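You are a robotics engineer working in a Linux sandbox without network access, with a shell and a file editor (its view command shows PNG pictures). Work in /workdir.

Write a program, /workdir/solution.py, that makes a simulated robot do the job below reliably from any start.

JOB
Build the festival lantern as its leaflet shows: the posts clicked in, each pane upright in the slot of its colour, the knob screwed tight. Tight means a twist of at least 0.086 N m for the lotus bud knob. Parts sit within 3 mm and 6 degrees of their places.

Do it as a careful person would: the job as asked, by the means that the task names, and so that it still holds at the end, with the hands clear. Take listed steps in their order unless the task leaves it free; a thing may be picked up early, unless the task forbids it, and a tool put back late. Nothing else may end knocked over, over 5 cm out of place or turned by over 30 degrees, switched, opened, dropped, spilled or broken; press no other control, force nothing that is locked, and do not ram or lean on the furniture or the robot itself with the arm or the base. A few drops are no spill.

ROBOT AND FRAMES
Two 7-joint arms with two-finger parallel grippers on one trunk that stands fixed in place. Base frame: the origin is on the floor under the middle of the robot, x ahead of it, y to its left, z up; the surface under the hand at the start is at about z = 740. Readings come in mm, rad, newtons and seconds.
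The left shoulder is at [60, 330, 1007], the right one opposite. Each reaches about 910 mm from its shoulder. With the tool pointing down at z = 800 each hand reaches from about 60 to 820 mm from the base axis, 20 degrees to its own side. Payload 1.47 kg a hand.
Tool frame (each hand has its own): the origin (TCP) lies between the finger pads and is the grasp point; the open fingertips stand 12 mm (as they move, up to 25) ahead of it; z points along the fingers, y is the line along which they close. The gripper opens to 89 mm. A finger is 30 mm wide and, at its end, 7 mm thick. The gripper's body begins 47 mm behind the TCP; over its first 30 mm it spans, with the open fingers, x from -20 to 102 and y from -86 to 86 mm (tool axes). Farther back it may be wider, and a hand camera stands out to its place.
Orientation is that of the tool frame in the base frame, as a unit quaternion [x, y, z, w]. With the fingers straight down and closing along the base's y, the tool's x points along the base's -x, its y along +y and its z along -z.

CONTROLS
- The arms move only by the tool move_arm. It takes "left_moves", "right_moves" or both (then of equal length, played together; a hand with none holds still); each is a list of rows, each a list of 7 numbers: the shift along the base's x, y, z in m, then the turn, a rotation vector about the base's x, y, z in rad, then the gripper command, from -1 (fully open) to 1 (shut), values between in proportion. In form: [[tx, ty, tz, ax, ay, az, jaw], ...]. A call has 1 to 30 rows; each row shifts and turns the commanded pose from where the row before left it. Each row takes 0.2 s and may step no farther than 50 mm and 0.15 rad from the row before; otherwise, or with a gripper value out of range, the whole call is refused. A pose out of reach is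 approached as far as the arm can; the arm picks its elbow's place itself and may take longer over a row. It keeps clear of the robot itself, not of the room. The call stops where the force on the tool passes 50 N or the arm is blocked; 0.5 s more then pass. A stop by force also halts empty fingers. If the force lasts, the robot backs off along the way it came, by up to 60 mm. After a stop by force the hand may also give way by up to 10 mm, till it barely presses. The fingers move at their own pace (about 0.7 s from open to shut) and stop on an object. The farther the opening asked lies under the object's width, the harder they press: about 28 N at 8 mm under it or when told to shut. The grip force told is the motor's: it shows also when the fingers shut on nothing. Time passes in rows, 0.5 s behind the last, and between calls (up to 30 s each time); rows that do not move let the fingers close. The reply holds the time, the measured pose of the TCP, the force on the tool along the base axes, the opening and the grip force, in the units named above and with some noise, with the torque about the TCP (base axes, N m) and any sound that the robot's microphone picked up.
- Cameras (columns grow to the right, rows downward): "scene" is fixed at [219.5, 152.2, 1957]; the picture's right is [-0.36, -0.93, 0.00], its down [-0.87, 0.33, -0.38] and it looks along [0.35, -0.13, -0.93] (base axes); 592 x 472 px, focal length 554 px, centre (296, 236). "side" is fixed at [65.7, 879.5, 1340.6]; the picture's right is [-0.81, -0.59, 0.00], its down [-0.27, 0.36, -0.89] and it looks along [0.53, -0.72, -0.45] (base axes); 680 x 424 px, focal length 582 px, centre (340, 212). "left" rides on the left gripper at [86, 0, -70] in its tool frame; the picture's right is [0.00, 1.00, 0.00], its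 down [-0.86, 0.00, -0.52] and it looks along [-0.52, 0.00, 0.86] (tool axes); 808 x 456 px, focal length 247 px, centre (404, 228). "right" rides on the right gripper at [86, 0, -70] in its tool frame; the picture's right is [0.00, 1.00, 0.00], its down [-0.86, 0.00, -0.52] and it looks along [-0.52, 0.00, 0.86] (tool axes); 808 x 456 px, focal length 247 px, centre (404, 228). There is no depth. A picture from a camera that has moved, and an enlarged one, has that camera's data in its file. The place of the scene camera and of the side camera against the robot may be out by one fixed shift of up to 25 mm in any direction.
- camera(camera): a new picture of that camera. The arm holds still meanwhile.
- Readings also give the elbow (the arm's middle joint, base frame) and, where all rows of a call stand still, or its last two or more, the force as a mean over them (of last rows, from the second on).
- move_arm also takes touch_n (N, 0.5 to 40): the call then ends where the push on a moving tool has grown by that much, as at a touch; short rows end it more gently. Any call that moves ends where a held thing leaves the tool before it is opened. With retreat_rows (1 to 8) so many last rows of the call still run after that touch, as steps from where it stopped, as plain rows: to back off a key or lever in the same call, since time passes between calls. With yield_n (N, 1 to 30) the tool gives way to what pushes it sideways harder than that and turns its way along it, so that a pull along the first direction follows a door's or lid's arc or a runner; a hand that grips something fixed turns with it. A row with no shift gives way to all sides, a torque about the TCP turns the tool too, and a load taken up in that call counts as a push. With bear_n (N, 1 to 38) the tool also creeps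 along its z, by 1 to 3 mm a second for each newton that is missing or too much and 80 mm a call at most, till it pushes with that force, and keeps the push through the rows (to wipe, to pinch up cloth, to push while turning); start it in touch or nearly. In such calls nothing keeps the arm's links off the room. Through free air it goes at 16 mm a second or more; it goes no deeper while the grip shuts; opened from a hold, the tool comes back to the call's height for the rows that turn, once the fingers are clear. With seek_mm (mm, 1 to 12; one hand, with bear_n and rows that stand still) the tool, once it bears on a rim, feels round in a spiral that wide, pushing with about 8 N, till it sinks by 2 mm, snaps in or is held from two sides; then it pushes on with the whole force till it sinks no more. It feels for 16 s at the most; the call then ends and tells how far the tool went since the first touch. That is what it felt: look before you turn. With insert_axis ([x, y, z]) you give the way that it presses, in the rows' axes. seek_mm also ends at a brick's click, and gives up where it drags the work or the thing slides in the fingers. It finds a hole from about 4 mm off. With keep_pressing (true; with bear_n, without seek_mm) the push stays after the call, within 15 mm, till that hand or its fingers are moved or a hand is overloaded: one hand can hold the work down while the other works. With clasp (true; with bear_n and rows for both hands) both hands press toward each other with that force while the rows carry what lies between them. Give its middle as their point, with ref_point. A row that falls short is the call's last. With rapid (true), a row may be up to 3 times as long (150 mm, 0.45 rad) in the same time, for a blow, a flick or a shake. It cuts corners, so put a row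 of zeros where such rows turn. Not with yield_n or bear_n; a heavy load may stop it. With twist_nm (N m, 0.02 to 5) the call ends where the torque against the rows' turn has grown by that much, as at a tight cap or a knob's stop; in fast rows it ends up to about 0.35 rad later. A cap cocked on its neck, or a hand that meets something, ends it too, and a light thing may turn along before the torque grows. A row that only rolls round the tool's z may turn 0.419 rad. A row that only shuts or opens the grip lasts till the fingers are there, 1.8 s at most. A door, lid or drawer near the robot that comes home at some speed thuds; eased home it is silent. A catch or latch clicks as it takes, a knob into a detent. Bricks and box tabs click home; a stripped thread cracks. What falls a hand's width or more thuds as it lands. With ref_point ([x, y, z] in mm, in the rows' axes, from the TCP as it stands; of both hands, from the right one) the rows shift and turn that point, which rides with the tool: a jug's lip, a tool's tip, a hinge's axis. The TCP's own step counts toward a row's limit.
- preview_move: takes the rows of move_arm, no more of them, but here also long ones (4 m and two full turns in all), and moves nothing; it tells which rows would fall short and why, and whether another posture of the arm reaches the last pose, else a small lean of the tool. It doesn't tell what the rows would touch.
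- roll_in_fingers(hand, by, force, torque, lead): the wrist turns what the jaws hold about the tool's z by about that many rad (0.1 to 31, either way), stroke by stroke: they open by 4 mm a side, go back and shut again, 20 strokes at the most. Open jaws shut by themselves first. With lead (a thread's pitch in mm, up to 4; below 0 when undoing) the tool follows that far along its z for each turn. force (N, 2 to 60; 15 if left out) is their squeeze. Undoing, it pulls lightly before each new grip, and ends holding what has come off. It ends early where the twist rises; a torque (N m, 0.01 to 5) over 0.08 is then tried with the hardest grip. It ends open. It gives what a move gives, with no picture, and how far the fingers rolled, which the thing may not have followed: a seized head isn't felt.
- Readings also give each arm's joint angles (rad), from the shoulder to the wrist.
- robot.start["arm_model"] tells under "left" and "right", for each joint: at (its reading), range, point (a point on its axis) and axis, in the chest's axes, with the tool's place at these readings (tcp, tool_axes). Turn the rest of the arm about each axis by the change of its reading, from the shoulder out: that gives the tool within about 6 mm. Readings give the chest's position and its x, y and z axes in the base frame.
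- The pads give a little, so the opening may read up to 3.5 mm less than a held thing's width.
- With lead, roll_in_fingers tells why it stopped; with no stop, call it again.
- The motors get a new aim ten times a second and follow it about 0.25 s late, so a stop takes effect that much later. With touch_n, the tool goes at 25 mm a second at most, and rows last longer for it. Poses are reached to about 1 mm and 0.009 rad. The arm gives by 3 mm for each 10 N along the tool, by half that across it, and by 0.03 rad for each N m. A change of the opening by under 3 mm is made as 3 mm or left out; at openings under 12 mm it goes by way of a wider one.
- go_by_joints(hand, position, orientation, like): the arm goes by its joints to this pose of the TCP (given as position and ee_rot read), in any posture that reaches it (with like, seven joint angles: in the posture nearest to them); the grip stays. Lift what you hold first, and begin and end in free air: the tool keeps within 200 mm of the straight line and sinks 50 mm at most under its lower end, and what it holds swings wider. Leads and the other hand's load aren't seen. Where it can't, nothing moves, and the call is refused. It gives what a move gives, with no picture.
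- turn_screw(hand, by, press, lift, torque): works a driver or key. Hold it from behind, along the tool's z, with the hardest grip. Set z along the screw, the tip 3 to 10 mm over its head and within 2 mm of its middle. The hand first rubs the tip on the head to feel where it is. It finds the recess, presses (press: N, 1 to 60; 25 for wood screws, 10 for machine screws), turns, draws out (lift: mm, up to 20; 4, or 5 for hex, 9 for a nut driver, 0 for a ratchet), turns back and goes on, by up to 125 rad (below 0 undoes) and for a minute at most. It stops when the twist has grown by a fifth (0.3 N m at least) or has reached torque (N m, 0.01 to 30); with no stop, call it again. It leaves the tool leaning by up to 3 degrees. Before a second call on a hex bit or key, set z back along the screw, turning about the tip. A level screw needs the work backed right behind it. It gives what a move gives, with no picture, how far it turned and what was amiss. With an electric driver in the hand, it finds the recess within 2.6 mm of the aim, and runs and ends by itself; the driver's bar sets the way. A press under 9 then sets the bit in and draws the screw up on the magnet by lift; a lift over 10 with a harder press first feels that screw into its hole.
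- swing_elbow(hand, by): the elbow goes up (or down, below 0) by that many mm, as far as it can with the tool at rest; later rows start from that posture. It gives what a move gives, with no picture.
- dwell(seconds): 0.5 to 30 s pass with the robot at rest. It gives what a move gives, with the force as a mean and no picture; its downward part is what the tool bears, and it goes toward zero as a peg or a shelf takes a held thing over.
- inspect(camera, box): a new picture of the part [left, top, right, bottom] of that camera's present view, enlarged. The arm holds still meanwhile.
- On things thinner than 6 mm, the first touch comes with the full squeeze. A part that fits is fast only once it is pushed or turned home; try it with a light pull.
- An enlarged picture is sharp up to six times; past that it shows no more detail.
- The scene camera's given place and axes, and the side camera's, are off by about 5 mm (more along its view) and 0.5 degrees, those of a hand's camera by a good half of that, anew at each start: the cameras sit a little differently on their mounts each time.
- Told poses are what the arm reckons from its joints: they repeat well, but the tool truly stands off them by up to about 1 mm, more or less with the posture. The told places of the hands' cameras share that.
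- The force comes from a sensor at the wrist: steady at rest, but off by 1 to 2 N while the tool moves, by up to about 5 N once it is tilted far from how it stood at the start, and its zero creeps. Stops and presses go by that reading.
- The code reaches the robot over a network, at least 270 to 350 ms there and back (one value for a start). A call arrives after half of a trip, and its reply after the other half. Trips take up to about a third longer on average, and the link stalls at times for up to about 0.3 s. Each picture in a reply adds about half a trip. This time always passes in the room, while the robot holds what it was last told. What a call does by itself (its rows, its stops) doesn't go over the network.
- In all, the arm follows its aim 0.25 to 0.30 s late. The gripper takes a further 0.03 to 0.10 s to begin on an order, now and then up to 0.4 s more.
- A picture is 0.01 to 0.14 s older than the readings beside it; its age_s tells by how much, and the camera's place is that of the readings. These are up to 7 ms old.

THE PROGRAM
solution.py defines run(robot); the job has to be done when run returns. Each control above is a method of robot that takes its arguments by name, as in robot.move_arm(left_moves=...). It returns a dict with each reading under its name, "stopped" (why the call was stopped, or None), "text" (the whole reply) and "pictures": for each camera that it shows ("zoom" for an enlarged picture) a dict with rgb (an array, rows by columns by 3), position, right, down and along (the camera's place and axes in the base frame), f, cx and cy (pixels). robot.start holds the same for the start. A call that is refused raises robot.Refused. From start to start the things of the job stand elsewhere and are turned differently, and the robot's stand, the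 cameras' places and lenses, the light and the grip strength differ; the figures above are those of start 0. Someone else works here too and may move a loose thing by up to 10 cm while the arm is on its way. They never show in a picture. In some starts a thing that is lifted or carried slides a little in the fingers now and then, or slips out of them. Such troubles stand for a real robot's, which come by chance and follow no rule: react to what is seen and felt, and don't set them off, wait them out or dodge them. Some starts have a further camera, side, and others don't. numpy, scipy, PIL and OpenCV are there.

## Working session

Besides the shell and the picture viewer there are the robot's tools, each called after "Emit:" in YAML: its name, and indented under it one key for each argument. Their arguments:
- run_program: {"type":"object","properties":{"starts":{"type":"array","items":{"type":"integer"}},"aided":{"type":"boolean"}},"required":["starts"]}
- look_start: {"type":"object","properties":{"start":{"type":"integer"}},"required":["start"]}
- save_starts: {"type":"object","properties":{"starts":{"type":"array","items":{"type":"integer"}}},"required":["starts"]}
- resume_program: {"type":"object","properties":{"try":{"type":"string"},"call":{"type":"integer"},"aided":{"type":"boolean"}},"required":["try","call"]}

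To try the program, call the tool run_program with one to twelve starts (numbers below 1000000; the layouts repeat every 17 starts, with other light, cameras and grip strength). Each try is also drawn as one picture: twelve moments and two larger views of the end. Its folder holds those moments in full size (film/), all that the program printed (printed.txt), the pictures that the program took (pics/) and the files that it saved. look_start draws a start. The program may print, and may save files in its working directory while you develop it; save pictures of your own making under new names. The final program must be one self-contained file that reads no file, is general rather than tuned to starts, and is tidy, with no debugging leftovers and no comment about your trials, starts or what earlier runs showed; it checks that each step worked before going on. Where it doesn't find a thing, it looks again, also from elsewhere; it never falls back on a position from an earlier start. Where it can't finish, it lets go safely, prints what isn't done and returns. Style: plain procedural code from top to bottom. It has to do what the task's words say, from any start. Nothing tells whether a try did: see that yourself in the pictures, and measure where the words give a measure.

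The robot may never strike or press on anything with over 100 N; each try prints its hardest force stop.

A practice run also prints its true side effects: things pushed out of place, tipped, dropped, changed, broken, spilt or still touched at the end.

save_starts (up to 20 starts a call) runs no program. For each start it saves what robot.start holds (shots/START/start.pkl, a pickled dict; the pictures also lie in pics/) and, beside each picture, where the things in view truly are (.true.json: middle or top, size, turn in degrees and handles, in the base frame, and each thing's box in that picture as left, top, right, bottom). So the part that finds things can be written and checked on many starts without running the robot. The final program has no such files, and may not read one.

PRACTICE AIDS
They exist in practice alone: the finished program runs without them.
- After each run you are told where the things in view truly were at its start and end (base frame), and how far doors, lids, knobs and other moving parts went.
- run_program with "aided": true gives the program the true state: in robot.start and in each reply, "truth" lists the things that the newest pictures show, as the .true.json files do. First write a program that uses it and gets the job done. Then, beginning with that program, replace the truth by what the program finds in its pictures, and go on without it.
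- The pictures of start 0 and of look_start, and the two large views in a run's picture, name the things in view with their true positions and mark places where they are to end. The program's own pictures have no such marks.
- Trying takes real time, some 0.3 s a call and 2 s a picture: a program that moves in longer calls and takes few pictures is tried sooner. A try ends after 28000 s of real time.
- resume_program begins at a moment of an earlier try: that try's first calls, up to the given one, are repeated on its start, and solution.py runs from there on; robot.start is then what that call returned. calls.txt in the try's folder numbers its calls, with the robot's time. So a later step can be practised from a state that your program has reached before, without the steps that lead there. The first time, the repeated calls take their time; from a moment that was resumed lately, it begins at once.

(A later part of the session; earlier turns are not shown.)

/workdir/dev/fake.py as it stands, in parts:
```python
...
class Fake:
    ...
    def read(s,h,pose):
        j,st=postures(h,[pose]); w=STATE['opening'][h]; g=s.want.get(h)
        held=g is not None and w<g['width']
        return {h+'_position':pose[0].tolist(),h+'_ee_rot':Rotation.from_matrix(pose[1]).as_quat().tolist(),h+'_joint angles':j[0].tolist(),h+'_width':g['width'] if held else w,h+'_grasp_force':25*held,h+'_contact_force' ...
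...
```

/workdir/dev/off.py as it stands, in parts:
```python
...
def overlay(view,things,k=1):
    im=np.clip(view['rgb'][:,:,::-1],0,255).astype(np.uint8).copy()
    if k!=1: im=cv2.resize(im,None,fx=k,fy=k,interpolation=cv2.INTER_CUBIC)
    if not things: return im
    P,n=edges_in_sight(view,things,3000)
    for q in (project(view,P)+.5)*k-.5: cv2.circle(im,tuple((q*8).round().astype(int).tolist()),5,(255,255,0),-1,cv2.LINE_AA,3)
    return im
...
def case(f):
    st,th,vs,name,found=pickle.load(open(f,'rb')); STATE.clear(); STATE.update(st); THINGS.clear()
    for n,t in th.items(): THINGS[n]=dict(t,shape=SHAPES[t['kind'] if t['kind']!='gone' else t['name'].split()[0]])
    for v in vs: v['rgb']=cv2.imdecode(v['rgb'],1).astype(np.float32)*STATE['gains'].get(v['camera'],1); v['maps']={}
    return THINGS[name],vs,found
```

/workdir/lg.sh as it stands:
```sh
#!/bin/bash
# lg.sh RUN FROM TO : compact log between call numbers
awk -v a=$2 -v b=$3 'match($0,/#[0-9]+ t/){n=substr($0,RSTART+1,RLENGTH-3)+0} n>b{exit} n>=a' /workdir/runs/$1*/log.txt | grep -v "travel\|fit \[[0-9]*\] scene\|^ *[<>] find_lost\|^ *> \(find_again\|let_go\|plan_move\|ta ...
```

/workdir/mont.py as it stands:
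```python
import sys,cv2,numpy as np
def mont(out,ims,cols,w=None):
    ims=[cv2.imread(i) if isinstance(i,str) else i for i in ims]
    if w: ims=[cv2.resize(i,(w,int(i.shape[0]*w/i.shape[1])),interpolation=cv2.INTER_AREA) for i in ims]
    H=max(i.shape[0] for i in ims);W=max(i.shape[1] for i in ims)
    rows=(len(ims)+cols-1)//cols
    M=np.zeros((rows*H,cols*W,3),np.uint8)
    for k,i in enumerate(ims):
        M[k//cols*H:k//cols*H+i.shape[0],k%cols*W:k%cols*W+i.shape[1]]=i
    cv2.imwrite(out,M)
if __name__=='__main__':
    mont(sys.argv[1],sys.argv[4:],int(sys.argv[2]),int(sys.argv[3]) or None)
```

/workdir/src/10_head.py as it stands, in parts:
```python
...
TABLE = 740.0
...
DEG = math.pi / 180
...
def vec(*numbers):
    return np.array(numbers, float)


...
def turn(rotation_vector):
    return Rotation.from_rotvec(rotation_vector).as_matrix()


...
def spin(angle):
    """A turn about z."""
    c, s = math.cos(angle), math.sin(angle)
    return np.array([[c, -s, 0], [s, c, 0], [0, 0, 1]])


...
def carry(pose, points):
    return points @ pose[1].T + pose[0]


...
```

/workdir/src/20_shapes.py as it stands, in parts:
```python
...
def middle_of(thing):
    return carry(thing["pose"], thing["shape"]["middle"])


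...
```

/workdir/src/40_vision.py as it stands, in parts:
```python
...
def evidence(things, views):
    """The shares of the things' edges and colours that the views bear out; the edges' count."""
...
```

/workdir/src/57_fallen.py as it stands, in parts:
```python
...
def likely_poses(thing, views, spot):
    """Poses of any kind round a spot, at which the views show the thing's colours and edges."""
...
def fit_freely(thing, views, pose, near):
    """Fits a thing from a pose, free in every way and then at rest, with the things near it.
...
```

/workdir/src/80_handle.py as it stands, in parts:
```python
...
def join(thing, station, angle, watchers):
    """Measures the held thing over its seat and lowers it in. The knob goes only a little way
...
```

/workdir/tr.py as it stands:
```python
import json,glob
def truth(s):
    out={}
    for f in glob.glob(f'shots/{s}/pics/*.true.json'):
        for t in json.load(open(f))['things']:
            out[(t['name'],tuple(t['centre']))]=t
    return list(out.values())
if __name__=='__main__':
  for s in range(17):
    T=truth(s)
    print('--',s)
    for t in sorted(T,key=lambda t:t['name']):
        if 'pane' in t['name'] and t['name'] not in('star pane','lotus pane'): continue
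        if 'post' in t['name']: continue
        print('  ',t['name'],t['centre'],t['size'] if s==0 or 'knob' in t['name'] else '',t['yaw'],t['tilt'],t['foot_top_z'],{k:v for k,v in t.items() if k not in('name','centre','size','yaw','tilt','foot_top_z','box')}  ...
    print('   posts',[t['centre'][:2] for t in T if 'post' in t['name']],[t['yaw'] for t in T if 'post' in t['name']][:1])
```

```bash
cd /workdir; sed -n '/^def fingertip/,$p' src/30_arm.py | head -70; cat src/60_move.py
```

```text
def fingertip(width):
    """How far the fingers' ends stand ahead of the TCP at this opening."""
    return math.sqrt(55 ** 2 - (width / 2 - 9) ** 2) - 30


def hand_boxes(width):
    """The lowest and highest corners of boxes in the tool frame that cover the gripper: four for
    the fingers' ends, four for their links, then the palm, the body and the camera."""
    half, tip, boxes = width / 2, fingertip(width), []
    for thick, low, high in ((8, tip - 18, tip), (14, tip - 38, tip - 18),
                             (27, tip - 55, tip - 38), (53 - 0.12 * width, -80, tip - 55)):
        boxes.append([-15, half, low, 15, half + thick, high])
        boxes.append([-15, -half - thick, low, 15, -half, high])
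    boxes += [[-22, -38, -80, 22, 38, -47], [-33, -42, -150, 33, 42, -77],
              [-58, -22, -122, -30, 22, -79], [20, -9, -135, 85, 9, -88],
              [76, -17, -102, 112, 17, -61]]
    return np.array(boxes, float).reshape(-1, 2, 3)


def gripper_skin(hand):
    """Points all over a gripper as it stands."""
    clouds = []
    for low, high in hand_boxes(STATE[hand + "_width"]):
        points = grid(*[np.linspace(a, b, int((b - a) / 9) + 2) for a, b in zip(low, high)])
        clouds.append(points[((points == low) | (points == high)).any(1)])
    return carry(tool_pose(hand), np.vstack(clouds))


def obstacles(hand, without=(), parked=False):
    """What a hand must keep off: the things' skins and, unless it will be parked, the other arm."""
    clouds, other = [skin_of(known_things(without))], other_hand(hand)
    if not parked:
        middles, radii = arm_balls(other, np.array([STATE[other + "_joint angles"]]))
        around = unit(grid(*[(-1, -0.3, 0.3, 1)] * 3))
        clouds += [middle + (radius + 15) * around for middle, radius in zip(middles[0], radii)]
        clouds.append(gripper_skin(other))
    return cKDTree(np.vstack(clouds))


def hand_gap(tree, pose, width):
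    """The gripper's least distance from the obstacles, up to 40 mm."""
    near = tree.query_ball_point(carry(pose, vec(25, 0, -55)), 150)
    if not near:
        return 40.0
    points = carry(invert(pose), tree.data[near]).astype(np.float32)
    gap = 40.0
    for low, high in hand_boxes(width).astype(np.float32):
        outside = np.maximum(np.maximum(low - points, points - high), 0)
        gap = min(gap, math.sqrt(np.einsum("ij,ij->i", outside, outside).min()))
    return gap


def table_gaps(pose, width):
    """The heights over the table of the fingers' ends and of the rest of the gripper."""
    up = pose[1][2]
    lowest = pose[0][2] - TABLE + (hand_boxes(width) * up).min(1).sum(1)
    return lowest[:4].min(), lowest[4:].min()


def arm_gaps(tree, hand, joints):
    """For rows of joint angles: the arm's least distance from the obstacles and the table."""
    middles, radii = arm_balls(hand, joints)
    distance = np.minimum(tree.query(middles, distance_upper_bound=150)[0], middles[..., 2] - TABLE)
    return (distance - radii).min(1)


def load_gap(tree, points):
    return min(tree.query(points, distance_upper_bound=40)[0].min(), 40.0)


# ---------------------------------------------------------------- moving

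def is_gripped(hand, grip):
    """Whether the fingers press on something about as wide as the grip has it."""
    width = STATE[hand + "_width"]
    return STATE[hand + "_grasp_force"] > 3 and max(grip["width"] - 5, 1) < width < grip["width"] + 4


def still_holds(hand, grip):
    """Whether something still keeps the fingers from the opening asked."""
    return STATE["opening"][hand] + 1.2 < STATE[hand + "_width"] < grip["width"] + 4


def note(reply):
    """Takes in a reply's readings; what a hand holds goes along with it, unless it slipped out."""
    STATE.update({key: value for key, value in reply.items() if key != "pictures"})
    for hand in HANDS:
        for thing in riders(hand):
            set_pose(thing, compose(tool_pose(hand), thing["in hand"]))
            if not still_holds(hand, thing["grip"]):
                thing.update(host=None, lost=True)


def force_on(hand):
    return vec(*STATE[hand + "_contact_force"])


def play(hand, poses, **options):
    """Leads the hand's aim through the poses, a row for each. False if it was stopped."""
    jaw = float(np.clip(1 - 2 * STATE["opening"][hand] / OPEN, -1, 1))
    for first in range(0, len(poses), 30):
        rows = []
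        for position, axes in poses[first:first + 30]:
            aim = STATE["aim"][hand]
            rows.append([*((position - aim[0]) / 1000).tolist(),
                         *turn_of(axes @ aim[1].T).round(6).tolist(), jaw])
            STATE["aim"][hand] = position, axes
        try:
            note(STATE["robot"].move_arm(**{hand + "_moves": rows}, **options))
        except STATE["robot"].Refused:
            STATE["stopped"] = "refused"
        if STATE["stopped"]:
            STATE["aim"][hand] = tool_pose(hand)
            return False
    return True


def stand_still(hand, rows=1, **options):
    return play(hand, [STATE["aim"][hand]] * rows, **options)


def set_opening(hand, width):
    STATE["opening"][hand] = width
    stand_still(hand)


def straight(start, end, step=40.0):
    """Poses along the straight way between two poses that are turned much alike."""
    rotation = turn_of(end[1] @ start[1].T)
    count = int(max(norm(end[0] - start[0]) / step, norm(rotation) / 0.12)) + 1
    return [(start[0] + t * (end[0] - start[0]), turn(t * rotation) @ start[1])
            for t in np.arange(1, count + 1) / count]


def swept(hand, start, end, step):
    """Poses between any two. The hand goes round the shoulder, and the tool's lean and roll
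    change apart, so that neither shoulder nor wrist flips."""
    ends = []
    for pose in (start, end):
        bearing, lean, roll = split_axes(hand, pose)
        ends.append(np.r_[(pose[0] - shoulder(hand)) @ spin(bearing), bearing, lean, roll])
    change = ends[1] - ends[0]
    length = norm(change[:3]) + abs(change[3]) * max(norm(end[:2]) for end in ends)
    angle = abs(change[3] + change[7]) + norm(change[4:7]) * (1 + 0.5 * abs(change[3]))
    count = int(max(length, 330 * angle, 165 * abs(change[7])) / step) + 1
    return [(shoulder(hand) + spin(p[3]) @ p[:3], spin(p[3]) @ turn(p[4:7]) @ tool_axes(p[7]))
            for p in ends[0] + np.outer(np.arange(1, count + 1) / count, change)]


def go(hand, goal, **options):
    """A short straight move, steered by where the hand really is."""
    now, aim = tool_pose(hand), STATE["aim"][hand]
    end = aim[0] + goal[0] - now[0], goal[1] @ now[1].T @ aim[1]
    return play(hand, straight(aim, end), **options)


def off_goal(hand, goal):
    """How far the hand is from a pose, with its turn taken at an arm of 100 mm."""
    now = tool_pose(hand)
    return max(norm(now[0] - goal[0]), 100 * norm(turn_of(now[1] @ goal[1].T)))


def eased(hand, goal):
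    """A goal drawn a little toward the hand: the joints stick, so full corrections overshoot."""
    error = goal[0] - tool_pose(hand)[0]
    return shifted(goal, -np.clip(0.6 * error, -0.35, 0.35))


def go_exactly(hand, goal, within=0.8, **options):
    for _ in range(3):
        if off_goal(hand, goal) > within and not go(hand, eased(hand, goal), **options):
            return False
    return off_goal(hand, goal) < 3


def clearances(hand, tree, poses, width, load):
    """The room round hand, arm and load at each pose; far below zero where it is out of reach."""
    joints, strain = postures(hand, poses)
    if strain.max() > 1.03:
        return np.full(len(poses), -99.0)
    gaps = arm_gaps(tree, hand, joints)
    for k, pose in enumerate(poses):
        gaps[k] = min(gaps[k], hand_gap(tree, pose, width), *table_gaps(pose, width))
        if len(load):
            points = carry(pose, load)
            gaps[k] = min(gaps[k], load_gap(tree, points), points[:, 2].min() - TABLE)
    return gaps


def raised(hand, pose, height, by_leaning):
    """The pose lifted to a height and, to stay in reach there, drawn in or leant outward."""
    pose = shifted(pose, max(height - pose[0][2], 0) * UP)
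    outward = spin(split_axes(hand, pose)[0]) @ vec(1, 0, 0)
    options = [(pose[0], turn(0.08 * k * np.cross(outward, UP)) @ pose[1]) if by_leaning
               else shifted(pose, -15 * k * outward) for k in range(12)]
    return options[np.argmin(np.maximum(postures(hand, options)[1], 0.85))]


def detours(hand, start, goal):
    """Lists of poses to pass on the way: none, ever higher ones, then ones behind or beside."""
    yield []
    for height, by_leaning in itertools.product(range(860, 1200, 45), (False, True)):
        if height > min(start[0][2], goal[0][2]) + 15:
            yield [raised(hand, pose, height, by_leaning) for pose in (start, goal)]
    for back, aside, pose in itertools.product((60, 0, 120), (200, 0), (goal, start)):
        stops = [backed(pose, back), shifted(backed(pose, back), vec(0, SIDE[hand] * aside, 0))]
        yield stops[::-1] if pose is goal else stops


def plan_route(hand, goal):
    """The poses to pass on a clear way to the goal, the lowest such way; None without one."""
    start, best = tool_pose(hand), (0.0, None)
    held = [member for thing in riders(hand) for member in family(thing)]
    load = carry(invert(start), skin_of(held))
    load, tree = load[thinned(len(load), 500)], obstacles(hand, held)
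    width = STATE[hand + "_width"] if held else STATE["opening"][hand]
    at_ends = [max(clearances(hand, tree, [pose], width, load)[0], 1) for pose in (start, goal)]
    for stops in detours(hand, start, goal):
        stops = [start, *stops, goal]
        poses = [pose for a, b in zip(stops, stops[1:]) for pose in swept(hand, a, b, 14)]
        positions = np.array([pose[0] for pose in poses])
        wanted = np.min([0.75 * gap + 0.12 * norm(positions - end[0])
                         for gap, end in zip(at_ends, (start, goal))], axis=0).clip(max=22)
        share = (clearances(hand, tree, poses, width, load) / wanted).min()
        if share >= 1:
            return stops[1:]
        best = max(best, (share, stops[1:]), key=lambda pair: pair[0])
    return best[1] if best[0] > 0.4 else None


def follow_route(hand, goal):
    """Takes the hand to a pose by a clear way. False if it did not get there."""
    stops = plan_route(hand, goal)
    if stops is None:
        return False
    poses = []
    for start, end in zip([STATE["aim"][hand]] + stops, stops):
        poses += swept(hand, start, end, 40) + [end]
    if not play(hand, poses):
        return False
    if off_goal(hand, goal) > 4:
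        STATE["aim"][hand] = tool_pose(hand)
    return go_exactly(hand, goal, 1.5)


def parking_pose(hand):
    return vec(420, SIDE[hand] * 700, 1040), tool_axes(SIDE[hand] * 0.8)


def drift(hand):
    """How far each joint is from the elbow-up posture that the plans count on."""
    return np.abs(postures(hand, [tool_pose(hand)])[0][0] - STATE[hand + "_joint angles"])


def is_wound_up(hand):
    """Whether shoulder or wrist have turned over, or the wrist is so straight that it may."""
    off = drift(hand)
    return off[0] > 0.9 or off[4] > 1.2 or STATE[hand + "_joint angles"][5] < 0.3


def park(hand):
    """Takes the hand out of the way of the other and of the cameras, and unwinds its arm."""
    goal = parking_pose(hand)
    if off_goal(hand, goal) > 10 and not follow_route(hand, goal) and STATE["stopped"]:
        return False
    if norm(tool_pose(hand)[0] - goal[0]) < 200 and (drift(hand).max() > 0.4
                                                     or off_goal(hand, goal) > 10):
        go_by_joints(hand, goal)
    return off_goal(hand, goal) < 10


def travel(hand, goal):
    """Takes the hand to a pose, by way of its parking place where the arm must be unwound."""
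    if not riders(hand) and norm(goal[0] - tool_pose(hand)[0]) > 100 and is_wound_up(hand):
        park(hand)
    if follow_route(hand, goal):
        return True
    return (not STATE["stopped"] and is_wound_up(hand) and park(hand)
            and follow_route(hand, goal))


def go_by_joints(hand, goal):
    """Brings the arm to a pose in free air, in the elbow-up posture."""
    like = postures(hand, [goal])[0][0]
    try:
        note(STATE["robot"].go_by_joints(
            hand=hand, position=goal[0].tolist(), like=like.tolist(),
            orientation=Rotation.from_matrix(goal[1]).as_quat().tolist()))
    except STATE["robot"].Refused:
        return False
    STATE["aim"][hand] = tool_pose(hand)
    return off_goal(hand, goal) < 10


def take_stock(robot):
    """Sets up the state from the robot's start."""
    STATE.clear()
    THINGS.clear()
    draw_shapes()
    note(robot.start)
    read_arm_model(robot.start)
    STATE.update({"robot": robot, "gains": {}, "opening": dict.fromkeys(HANDS, OPEN),
                  "aim": {hand: tool_pose(hand) for hand in HANDS},
                  "mounts": dict.fromkeys(robot.start["pictures"], ORIGIN)})
    STATE["first views"] = {camera: make_view(camera, picture)
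                            for camera, picture in robot.start["pictures"].items()}
```

```bash
cd /workdir && W=140 ./lg.sh 027_start8 1085 1186 | sed 's/ T \[[^]]*\]//' | grep -v "^fit.*scene\|^#.* [lr][0-9][0-9]* \[[^]]*\] F[^S]*$" | head -40; echo; W=140 ./lg.sh 027_start6 370 560 | sed 's/ T \[[^]]*\]//' | grep -v "^fit.*scene\|^#.* [lr][0-9][0-9]* \[[^]]*\] F[^S]*$\|^< \(park\|look_at True\)" | head -50
```

```text
< look_round [view:scene view:side view:right view:right view:right view:left] 
< find_fallen True (28s)
FOUND True roof [708.5 -239.3 774.8] z [4.6 -11.5 99.2] None askew True TRUTH ['lantern roof [709.0, -239.0, 775.0] yaw 49.0 tilt 7']
< plan_move [@frame right grip15/36 5.24 1.05] 
> grasp roof right grip15/36 5.24
fit [1713] right roof [708. -236.8 753.6] yaw 48.8 z [2.8 -6.7] moved [0.5 0. 0.5] 0.1deg ev 0.98 0.85 400
< look_at True 
#1101 t2425 r2 T5 [710.3 -242.9 811.1] F [-0.1 -1.1 0. ] w 50.8 0.0 
< grasp True 
#1103 t2429 r1 T6 [710. -242.7 833.3] F [0.3 -1.1 -0.4] w 33.3 24.4 
< take True 
> put roof @frame 1.05
> watch left roof @frame
< watch True 
> join roof @frame 2.09 [left]
fit [1714, 1715, 1716] right roof [518.7 -5.8 952.4] yaw 92.5 z [0.1 0.1] moved [0. 0. -0.2] 1.1deg ev 0.44 0.78 1200
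fit [1714, 1715, 1716] right base [517.2 -7.6 740.3] yaw -28.9 z [0. -0.] moved [-0.7 -1.4 0.3] 0.1deg ev 0.81 0.62 139
fit [1717, 1718, 1719] right roof [513.4 -9.1 951.4] yaw 92.1 z [-1.7 -0.9] moved [0.5 0.3 0.5] 0.7deg ev 0.45 0.77 1200
fit [1717, 1718, 1719] right base [517.8 -7.9 740.5] yaw -29.0 z [-0. -0.] moved [0.7 -0.3 0.2] 0.1deg ev 0.79 0.63 138
< look_at_joint False 
< join False 
> watch left roof @frame
< watch True 
> join roof @frame 2.09 [left]
fit [1720, 1721, 1722] right roof [517.9 -6.7 952.4] yaw 92.5 z [0.1 -0.1] moved [0. -0. -0.4] 1.2deg ev 0.42 0.74 1200
fit [1720, 1721, 1722] right base [518.1 -8.4 740.3] yaw -28.7 z [-0. 0.] moved [0.3 -0.5 0.3] 0.3deg ev 0.00 0.00 0
fit [1723, 1724, 1725] right roof [516.5 -7.6 950.5] yaw 92.7 z [1.1 1. ] moved [0.1 -0. 0.2] 1.4deg ev 0.44 0.75 1200
fit [1723, 1724, 1725] right base [518. -7.2 740.1] yaw -28.8 z [-0. 0.] moved [-0.1 1.2 -0.2] 0.0deg ev 0.00 0.00 0
< look_at_joint False 
< join False 
> watch left roof @frame
< watch True 
> join roof @frame 2.09 [left]
fit [1726, 1727, 1728] right roof [518.1 -5.9 952.1] yaw 92.6 z [0.3 1. ] moved [-0.3 -0.3 -0.6] 1.7deg ev 0.47 0.78 1046
fit [1726, 1727, 1728] right base [517.6 -6.7 740.5] yaw -28.9 z [-0. -0.1] moved [-0.4 0.5 0.5] 0.2deg ev 0.88 0.67 122
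fit [1729, 1730, 1731] right roof [517.2 -6.5 950.8] yaw 92.7 z [-0. 0.3] moved [0.6 0.1 0.4] 1.4deg ev 0.49 0.82 1047
fit [1729, 1730, 1731] right base [518.1 -6.4 740.7] yaw -28.8 z [-0. -0.1] moved [0.5 0.3 0.2] 0.1deg ev 0.89 0.66 123
< look_at_joint False 
< join False 
< put False (5s)

< look_round [view:scene view:side view:left view:left view:left view:right] 
< find_fallen True (24s)
FOUND True post 6 [505. 85.1 775.8] z [-44.1 -89.7 -3.5] None askew True TRUTH ['lantern post [505.0, 84.0, 776.0] yaw -27.0 tilt 92']
< plan_move [None right grip-90/12 6.15 6.15] (7s)
> grasp post 6 right grip-90/12 6.15
fit [370] right post 6 [535.2 145.5 778.8] yaw -26.4 z [-25.1 -51.4] moved [0.5 -0.2 0.6] 0.2deg ev 0.91 0.40 303
#389 t858 r2 T5 [527. 132.1 799.3] F [0.3 0.9 -0.6] w 26.4 0.1 
< grasp True 
#391 t864 r3 T6 [527.5 132.4 891.8] F [0.3 0.8 -0.7] w 11.6 22.2 
< take True 
> pass_over post 6 @base
> plan_passing post 6 @base []
< plan_passing [[521.8 -55.2 992.4] grip0/12 3.93] 
> grasp post 6 left grip0/12 3.93
fit [371, 372] left post 6 [524.9 -67.7 970.4] yaw -175.5 z [-4.4 56.5] moved [-0.1 -0.9 1.1] 0.8deg ev 0.63 0.23 602
fit [373, 374] left post 6 [522. -49.9 988.9] yaw -177.2 z [-2.8 56.6] moved [0.4 -0.3 0.6] 0.3deg ev 0.49 0.20 454
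< look_at False 
< grasp False 
> plan_passing post 6 @base [[521.8 -55.2 992.4]]
< plan_passing [[485.3 -44.3 973.8] grip0/12 3.14] (2s)
> grasp post 6 left grip0/12 3.14
< grasp False 
> plan_passing post 6 @base [[521.8 -55.2 992.4] [485.3 -44.3 973.8]]
< plan_passing [[549.3 -30.2 1022.1] grip0/12 2.36] (2s)
> grasp post 6 left grip0/12 2.36
fit [375, 376] left post 6 [558.4 -11.8 1006.7] yaw -168.5 z [-33.4 10.3] moved [-1.3 1. 0.8] 0.5deg ev 0.68 0.22 572
fit [377, 378] left post 6 [551.4 16.3 1016. ] yaw -169.2 z [-29.7 -25.1] moved [-0.7 1.9 1.6] 0.9deg ev 0.64 0.16 543
< look_at False 
< grasp False 
> plan_passing post 6 @base [[521.8 -55.2 992.4] [485.3 -44.3 973.8] [549.3 -30.2 1022.1]]
< plan_passing [[571.5 -12.9 999.8] grip0/12 5.50] (3s)
> grasp post 6 left grip0/12 5.50
fit [379, 380] left post 6 [584.9 -11.6 976.9] yaw -99.5 z [-56.5 9.3] moved [-1.8 0.3 -1. ] 0.6deg ev 0.70 0.26 598
fit [381, 382] left post 6 [577.4 -16.1 1003.7] yaw -101.0 z [-54.5 11.7] moved [-1.1 0.1 -1. ] 0.5deg ev 0.63 0.30 516
< look_at False 
< grasp False 
> plan_passing post 6 @base [[521.8 -55.2 992.4] [485.3 -44.3 973.8] [549.3 -30.2 1022.1] [571.5 -12.9 999.8]]
< plan_passing [[570.7 -24.3 987.1] grip0/12 0.00] (3s)
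> grasp post 6 left grip0/12 0.00
fit [383, 384] left post 6 [586.6 -7.9 973.4] yaw -101.3 z [-56.8 5.8] moved [-0.6 1.4 -0.8] 1.2deg ev 0.68 0.24 611
fit [385, 386] left post 6 [567.1 -22.2 985.2] yaw -104.0 z [-55. 16.1] moved [-0.1 -0.4 0.2] 0.1deg ev 0.63 0.24 587
< look_at False 
< grasp False 
< pass_over False (18s)
> put_back post 6 @None
> lay_down post 6
#422 t998 r4 T3 [465.1 -360.6 767.6] F [0.7 0.9 -0.5] w 11.9 21.8 STOP4 the force on the tool changed 
< lay_down None 
< put_back None 
> find_fallen post 6
```

```bash
cd /workdir && python3 - <<'E'
import os
a=[f'runs/027_start6/f{k:04d}.jpg' for k in (371,372,375,376,379,380)]+[f'runs/027_start8/f{k}.jpg' for k in (1714,1716,1726)]
os.system('python3 mont.py v/a.png 3 600 '+' '.join(a))
E
```

```text
(no output)
```

View /workdir/v/a.png

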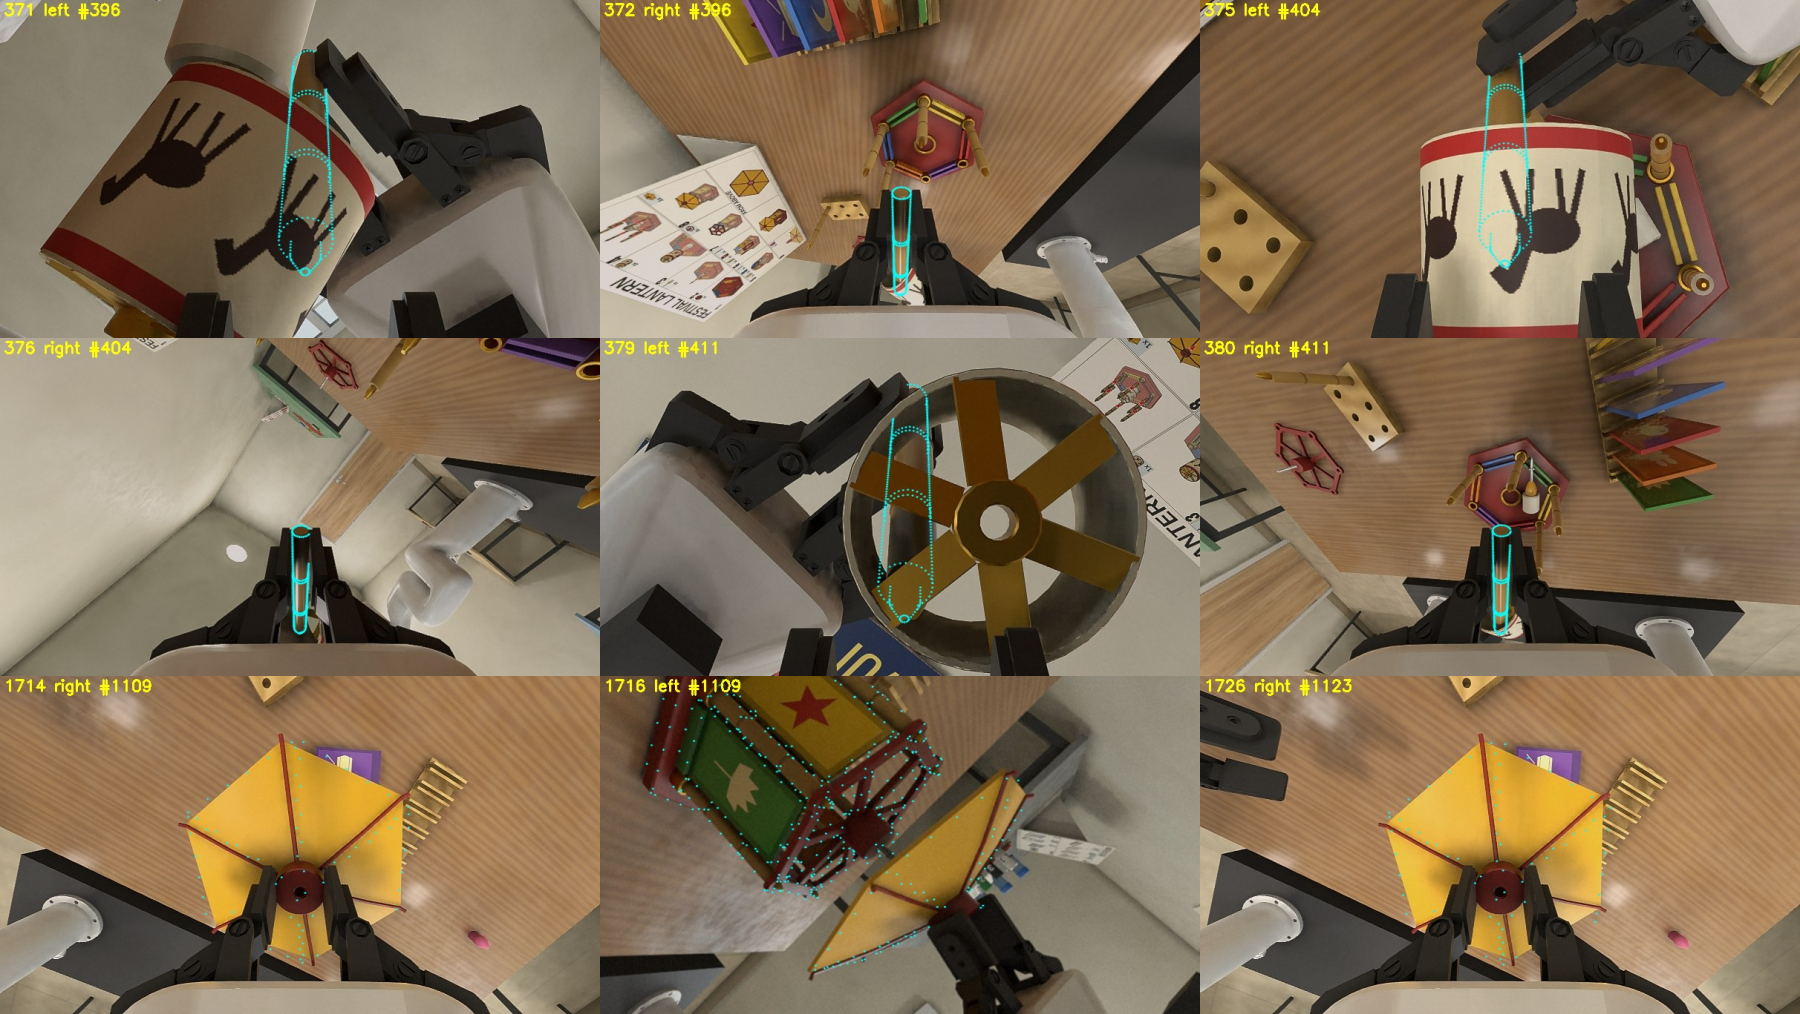

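```bash
cd /workdir && cat dev/t9.py | cut -c1-220; cat src/50_find.py | sed -n '/^def unexplained/,/^def borne_out/p;/^def find(/,$p' | head -120; W=140 ./lg.sh 027_start8 361 520 | grep "FOUND\|DROP\|> find\|< find" | cut -c1-120 | head -20
```

```text
# find_fallen on the saved cases
exec(open('/workdir/dev/off.py').read())
import re
_ff=fit_freely
def fit_freely(t,v,p,n):
    r=_ff(t,v,p,n); ALL.extend(r); return r
fs=sorted(glob.glob('data/fallen/'+sys.argv[1]+'*.pkl')); k,n=map(int,sys.argv[2].split('/'))
for f in fs[k::n]:
    t,vs,found=case(f); ALL=[]; look_round=lambda s: vs; t0=time.time()
    ok=find_fallen(t); m=middle_of(t); tr=re.findall(r"\[([-\d., ]+)\] yaw (\S+) tilt (\d+)",found.split('TRUTH')[-1])
    tr=min([(norm(vec(*eval(a))-m),a,c) for a,b,c in tr],default=(0,'','')); ALL.sort(key=lambda r:-r[0])
    rivals=[r for r in ALL if norm(r[1][0]-ALL[0][1][0])>8][:1]
    print(os.path.basename(f)[:-4],t['name'],ok,m.round(),f'tilt {lean_of(t)/DEG:.0f}',t['host'],'askew' if is_askew(t) else '',f'| off {tr[0]:.1f} tilt {tr[2]} |',*[f'{r[0]:.2f}' for r in ALL[:1]+rivals],f'{time.time()-
def unexplained(view, things):
    """The view with the arms, the known things and all beyond the table painted over as wood."""
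    table = project(view, grid(range(210, 1091, 20), range(-670, 671, 20), [TABLE]))
    bare = np.zeros(view["rgb"].shape[:2], np.uint8)
    cv2.fillConvexPoly(bare, cv2.convexHull(table.clip(-9999, 9999).astype(np.int32)), 1)
    around = unit(grid(*[(-1, -0.4, 0.4, 1)] * 3))
    for cloud in ([skin_of([thing]) for thing in known_things(things)]
                  + [ball[:3] + ball[3] * around for ball in view["balls"]]):
        cloud = cloud[pixel_size(view, cloud) * view["f"] > 25]
        if len(cloud):
            hull = cv2.convexHull(project(view, cloud).round().astype(np.int32))
            cv2.fillConvexPoly(bare, hull, 0)
            cv2.polylines(bare, [hull], True, 0, 3)
    rgb = np.where(bare[..., None], view["rgb"], np.float32([130, 98, 66]))
    return dict(view, rgb=rgb, maps={}, grippers={}, balls=np.zeros((0, 4)), alone=True)


def candidates(thing, view, pose, near, reach):
    """Poses like this one, within reach of a spot, at which the view has the thing's colours."""
    shape = thing["shape"]
    step = float(np.clip(shape["radius"] / 9, 5, 20))
    spots = grid(np.arange(220, 1080, step), np.arange(-670, 670, step), [TABLE])
    spots = spots[(norm(spots[:, :2] - near[:2]) < reach) & in_picture(view, spots)]
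    if not len(spots):
        return []
    centre = spots[norm(spots - spots.mean(0)).argmin()]
    place_middle(thing, pose, centre)
    pose, middle = thing["pose"], middle_of(thing)
    rough = sweep(thing, view, spots - centre, [0 * UP], step, 30)[0]
    spots = spots[np.argsort(-rough)[:1500]]
    fold = shape["fold"] if is_upright(pose) else 1
    yaws = span(math.pi / fold, max(2 * step / shape["radius"], 0.2))[1:] if fold else [0.0]
    if thing["kind"] == "leaflet":
        yaws = span(0.8, 0.1)
    scores = sweep(thing, view, spots - centre, np.outer(yaws, UP), step / 2, 100)
    best, poses = scores.max(0), []
    while len(poses) < 3 and best.max() > max(0.12, 0.6 * scores.max()):
        k = best.argmax()
        poses.append(shifted(pivoted(pose, spin(yaws[scores[:, k].argmax()]), middle),
                             spots[k] - centre))
        best[norm(spots - spots[k]) < 0.8 * shape["radius"]] = 0
    return poses


def borne_out(things, views):
def find(thing, view, near=ORIGIN[0], reach=2000.0):
    """Looks for a thing on all the table that the view shows, then closely at likely spots."""
    start, scored = thing["pose"], []
    blank = unexplained(view, family(thing))
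    for rest in resting_poses(thing["kind"]):
        rest = rest[0], spin(heading(start[1][:, 0]) * is_upright(rest)) @ rest[1]
        for pose in candidates(thing, blank, rest, near, reach):
            set_pose(thing, pose)
            scored.append((search(thing, [view], thing["shape"]["radius"] / 3, 0.2),
                           thing["pose"]))
    for score, pose in sorted(scored, key=lambda pair: -pair[0])[:3]:
        set_pose(thing, pose)
        close = photo(view["camera"], room_round(family(thing), 20)) if score > 0.3 else None
        if close and settle_anyhow(thing, close):
            return True
    set_pose(thing, start)
    return False


def sort_colours(patches, views):
    """Gives each patch of points one of the panes' six colours."""
    costs = np.zeros((len(patches), 6))
    for row, points in zip(costs, patches):
        rgb = [sample(view["rgb"], project(view, points[in_sight(view, points, known_things())]))
               for view in views]
        tints = chroma(np.vstack(rgb))
        if len(tints):
            row += [np.percentile(colour_distance(tints, colour), 35) for colour in PANE_ORDER]
    return [PANE_ORDER[k] for k in linear_sum_assignment(costs)[1]]


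DROP post 4 at [664.8 163.5 989.7] TRUTH ['lantern post [611.0, 224.0, 746.0] yaw -116.0 tilt 90']
> find_fallen post 4
< find_fallen False (21s)
FOUND False post 4 [664.8 163.5 989.7] z [0.2 -0.4 100. ] None askew True TRUTH ['lantern post [611.0, 224.0, 746.0] yaw
> find_rolled post 4
> find post 4 view:scene
< find True 
> find post 4 view:side
< find True (2s)
> find_fallen post 4
< find_fallen False (11s)
FOUND False post 4 [970.2 -16.3 746.1] z [80.2 -59.7 0. ] None askew False TRUTH ['lantern post [611.0, 224.0, 746.0] ya
> find post 4 view:scene
< find True (2s)
> find post 4 view:side
< find True (2s)
> find post 4 view:left
< find True (2s)
> find post 4 view:left
< find True (2s)
```

```bash
cd /workdir && cat > dev/t15.py <<'E'
exec(open('/workdir/dev/off.py').read())
import re
ims=[]
for name in sys.argv[1:]:
    t,vs,found=case(f'data/fallen/{name}.pkl'); print(found[:200]); spot=vec(*middle_of(t)[:2],TABLE)
    m=re.findall(r"\[([-\d., ]+)\] yaw (\S+) tilt (\d+)",found.split('TRUTH')[-1])
    _ff=fit_freely
    L=likely_poses(t,vs,spot); print([(carry(p,t['shape']['middle']).round().tolist()) for p in L])
    if m:
        c=vec(*eval(m[0][0])); ax=spin(float(m[0][1])*DEG)@turn(vec(math.pi/2,0,0)); 
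        for k in (0,1):
            r=fit_freely(t,vs,(c-ax@t['shape']['middle'],ax),[]); print([round(x[0],2) for x in r],middle_of(t),np.array(evidence([t],vs))); ax=spin(math.pi)@ax
    for k in (0,2,4):
        cv2.imwrite(f'v/c{len(ims)}.png',overlay(vs[k],[])); ims.append(f'v/c{len(ims)}.png')
os.system('python3 mont.py v/a.png 3 560 '+' '.join(ims))
E
python3 dev/t15.py 027_start8_587 027_start4_712 027_start8_348 027_start9_767
```

```text
 FOUND False post 4 [664.8 163.5 989.7] z [  0.2  -0.4 100. ] None askew True TRUTH ['lantern post [611.0, 224.0, 746.0] yaw -116.0 tilt 90']
[[740.0, 179.0, 772.0], [745.0, 134.0, 768.0], [720.0, 139.0, 768.0], [730.0, 169.0, 778.0], [760.0, 154.0, 768.0], [735.0, 154.0, 778.0]]
[np.float64(1.62), np.float64(1.64)] [611.08 223.64 745.85] [   0.84    0.35 2239.  ]
[np.float64(1.41), np.float64(1.43)] [610.86 223.49 745.94] [   0.76    0.33 2200.  ]
 FOUND False post 5 [641.4 163.7 990.4] z [  0.6  -0.2 100. ] None askew True TRUTH []
[[606.0, 184.0, 762.0], [611.0, 214.0, 768.0], [606.0, 169.0, 768.0], [506.0, 69.0, 818.0], [596.0, 209.0, 768.0], [621.0, 189.0, 778.0]]
 FOUND False post 2 [566.5 -29.2 990.4] z [  0.6  -1.2 100. ] None askew True TRUTH ['lantern post [695.0, -35.0, 746.0] yaw -136.0 tilt 90']
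[[571.0, -169.0, 812.0], [576.0, -164.0, 828.0], [586.0, -164.0, 812.0], [556.0, 61.0, 768.0], [531.0, 66.0, 778.0], [556.0, 56.0, 772.0]]
[np.float64(1.47), np.float64(1.5)] [693.98 -35.39 745.9 ] [   0.78    0.33 2273.  ]
[np.float64(1.7), np.float64(1.71)] [694.03 -35.51 745.76] [   0.87    0.37 2228.  ]
 FOUND False post 4 [558.9  10.2 989.9] z [ -0.1  -0.3 100. ] None askew True TRUTH ['lantern post [753.0, -19.0, 746.0] yaw 171.0 tilt 90']
[[644.0, 105.0, 812.0], [679.0, 105.0, 812.0], [644.0, 105.0, 828.0], [649.0, 115.0, 808.0], [659.0, 165.0, 768.0], [619.0, 125.0, 782.0]]
[np.float64(1.63), np.float64(1.64)] [753.15 -19.12 745.91] [   0.82    0.41 1894.  ]
[np.float64(1.9), np.float64(1.92)] [753.32 -18.57 745.82] [   0.91    0.46 1850.  ]
```

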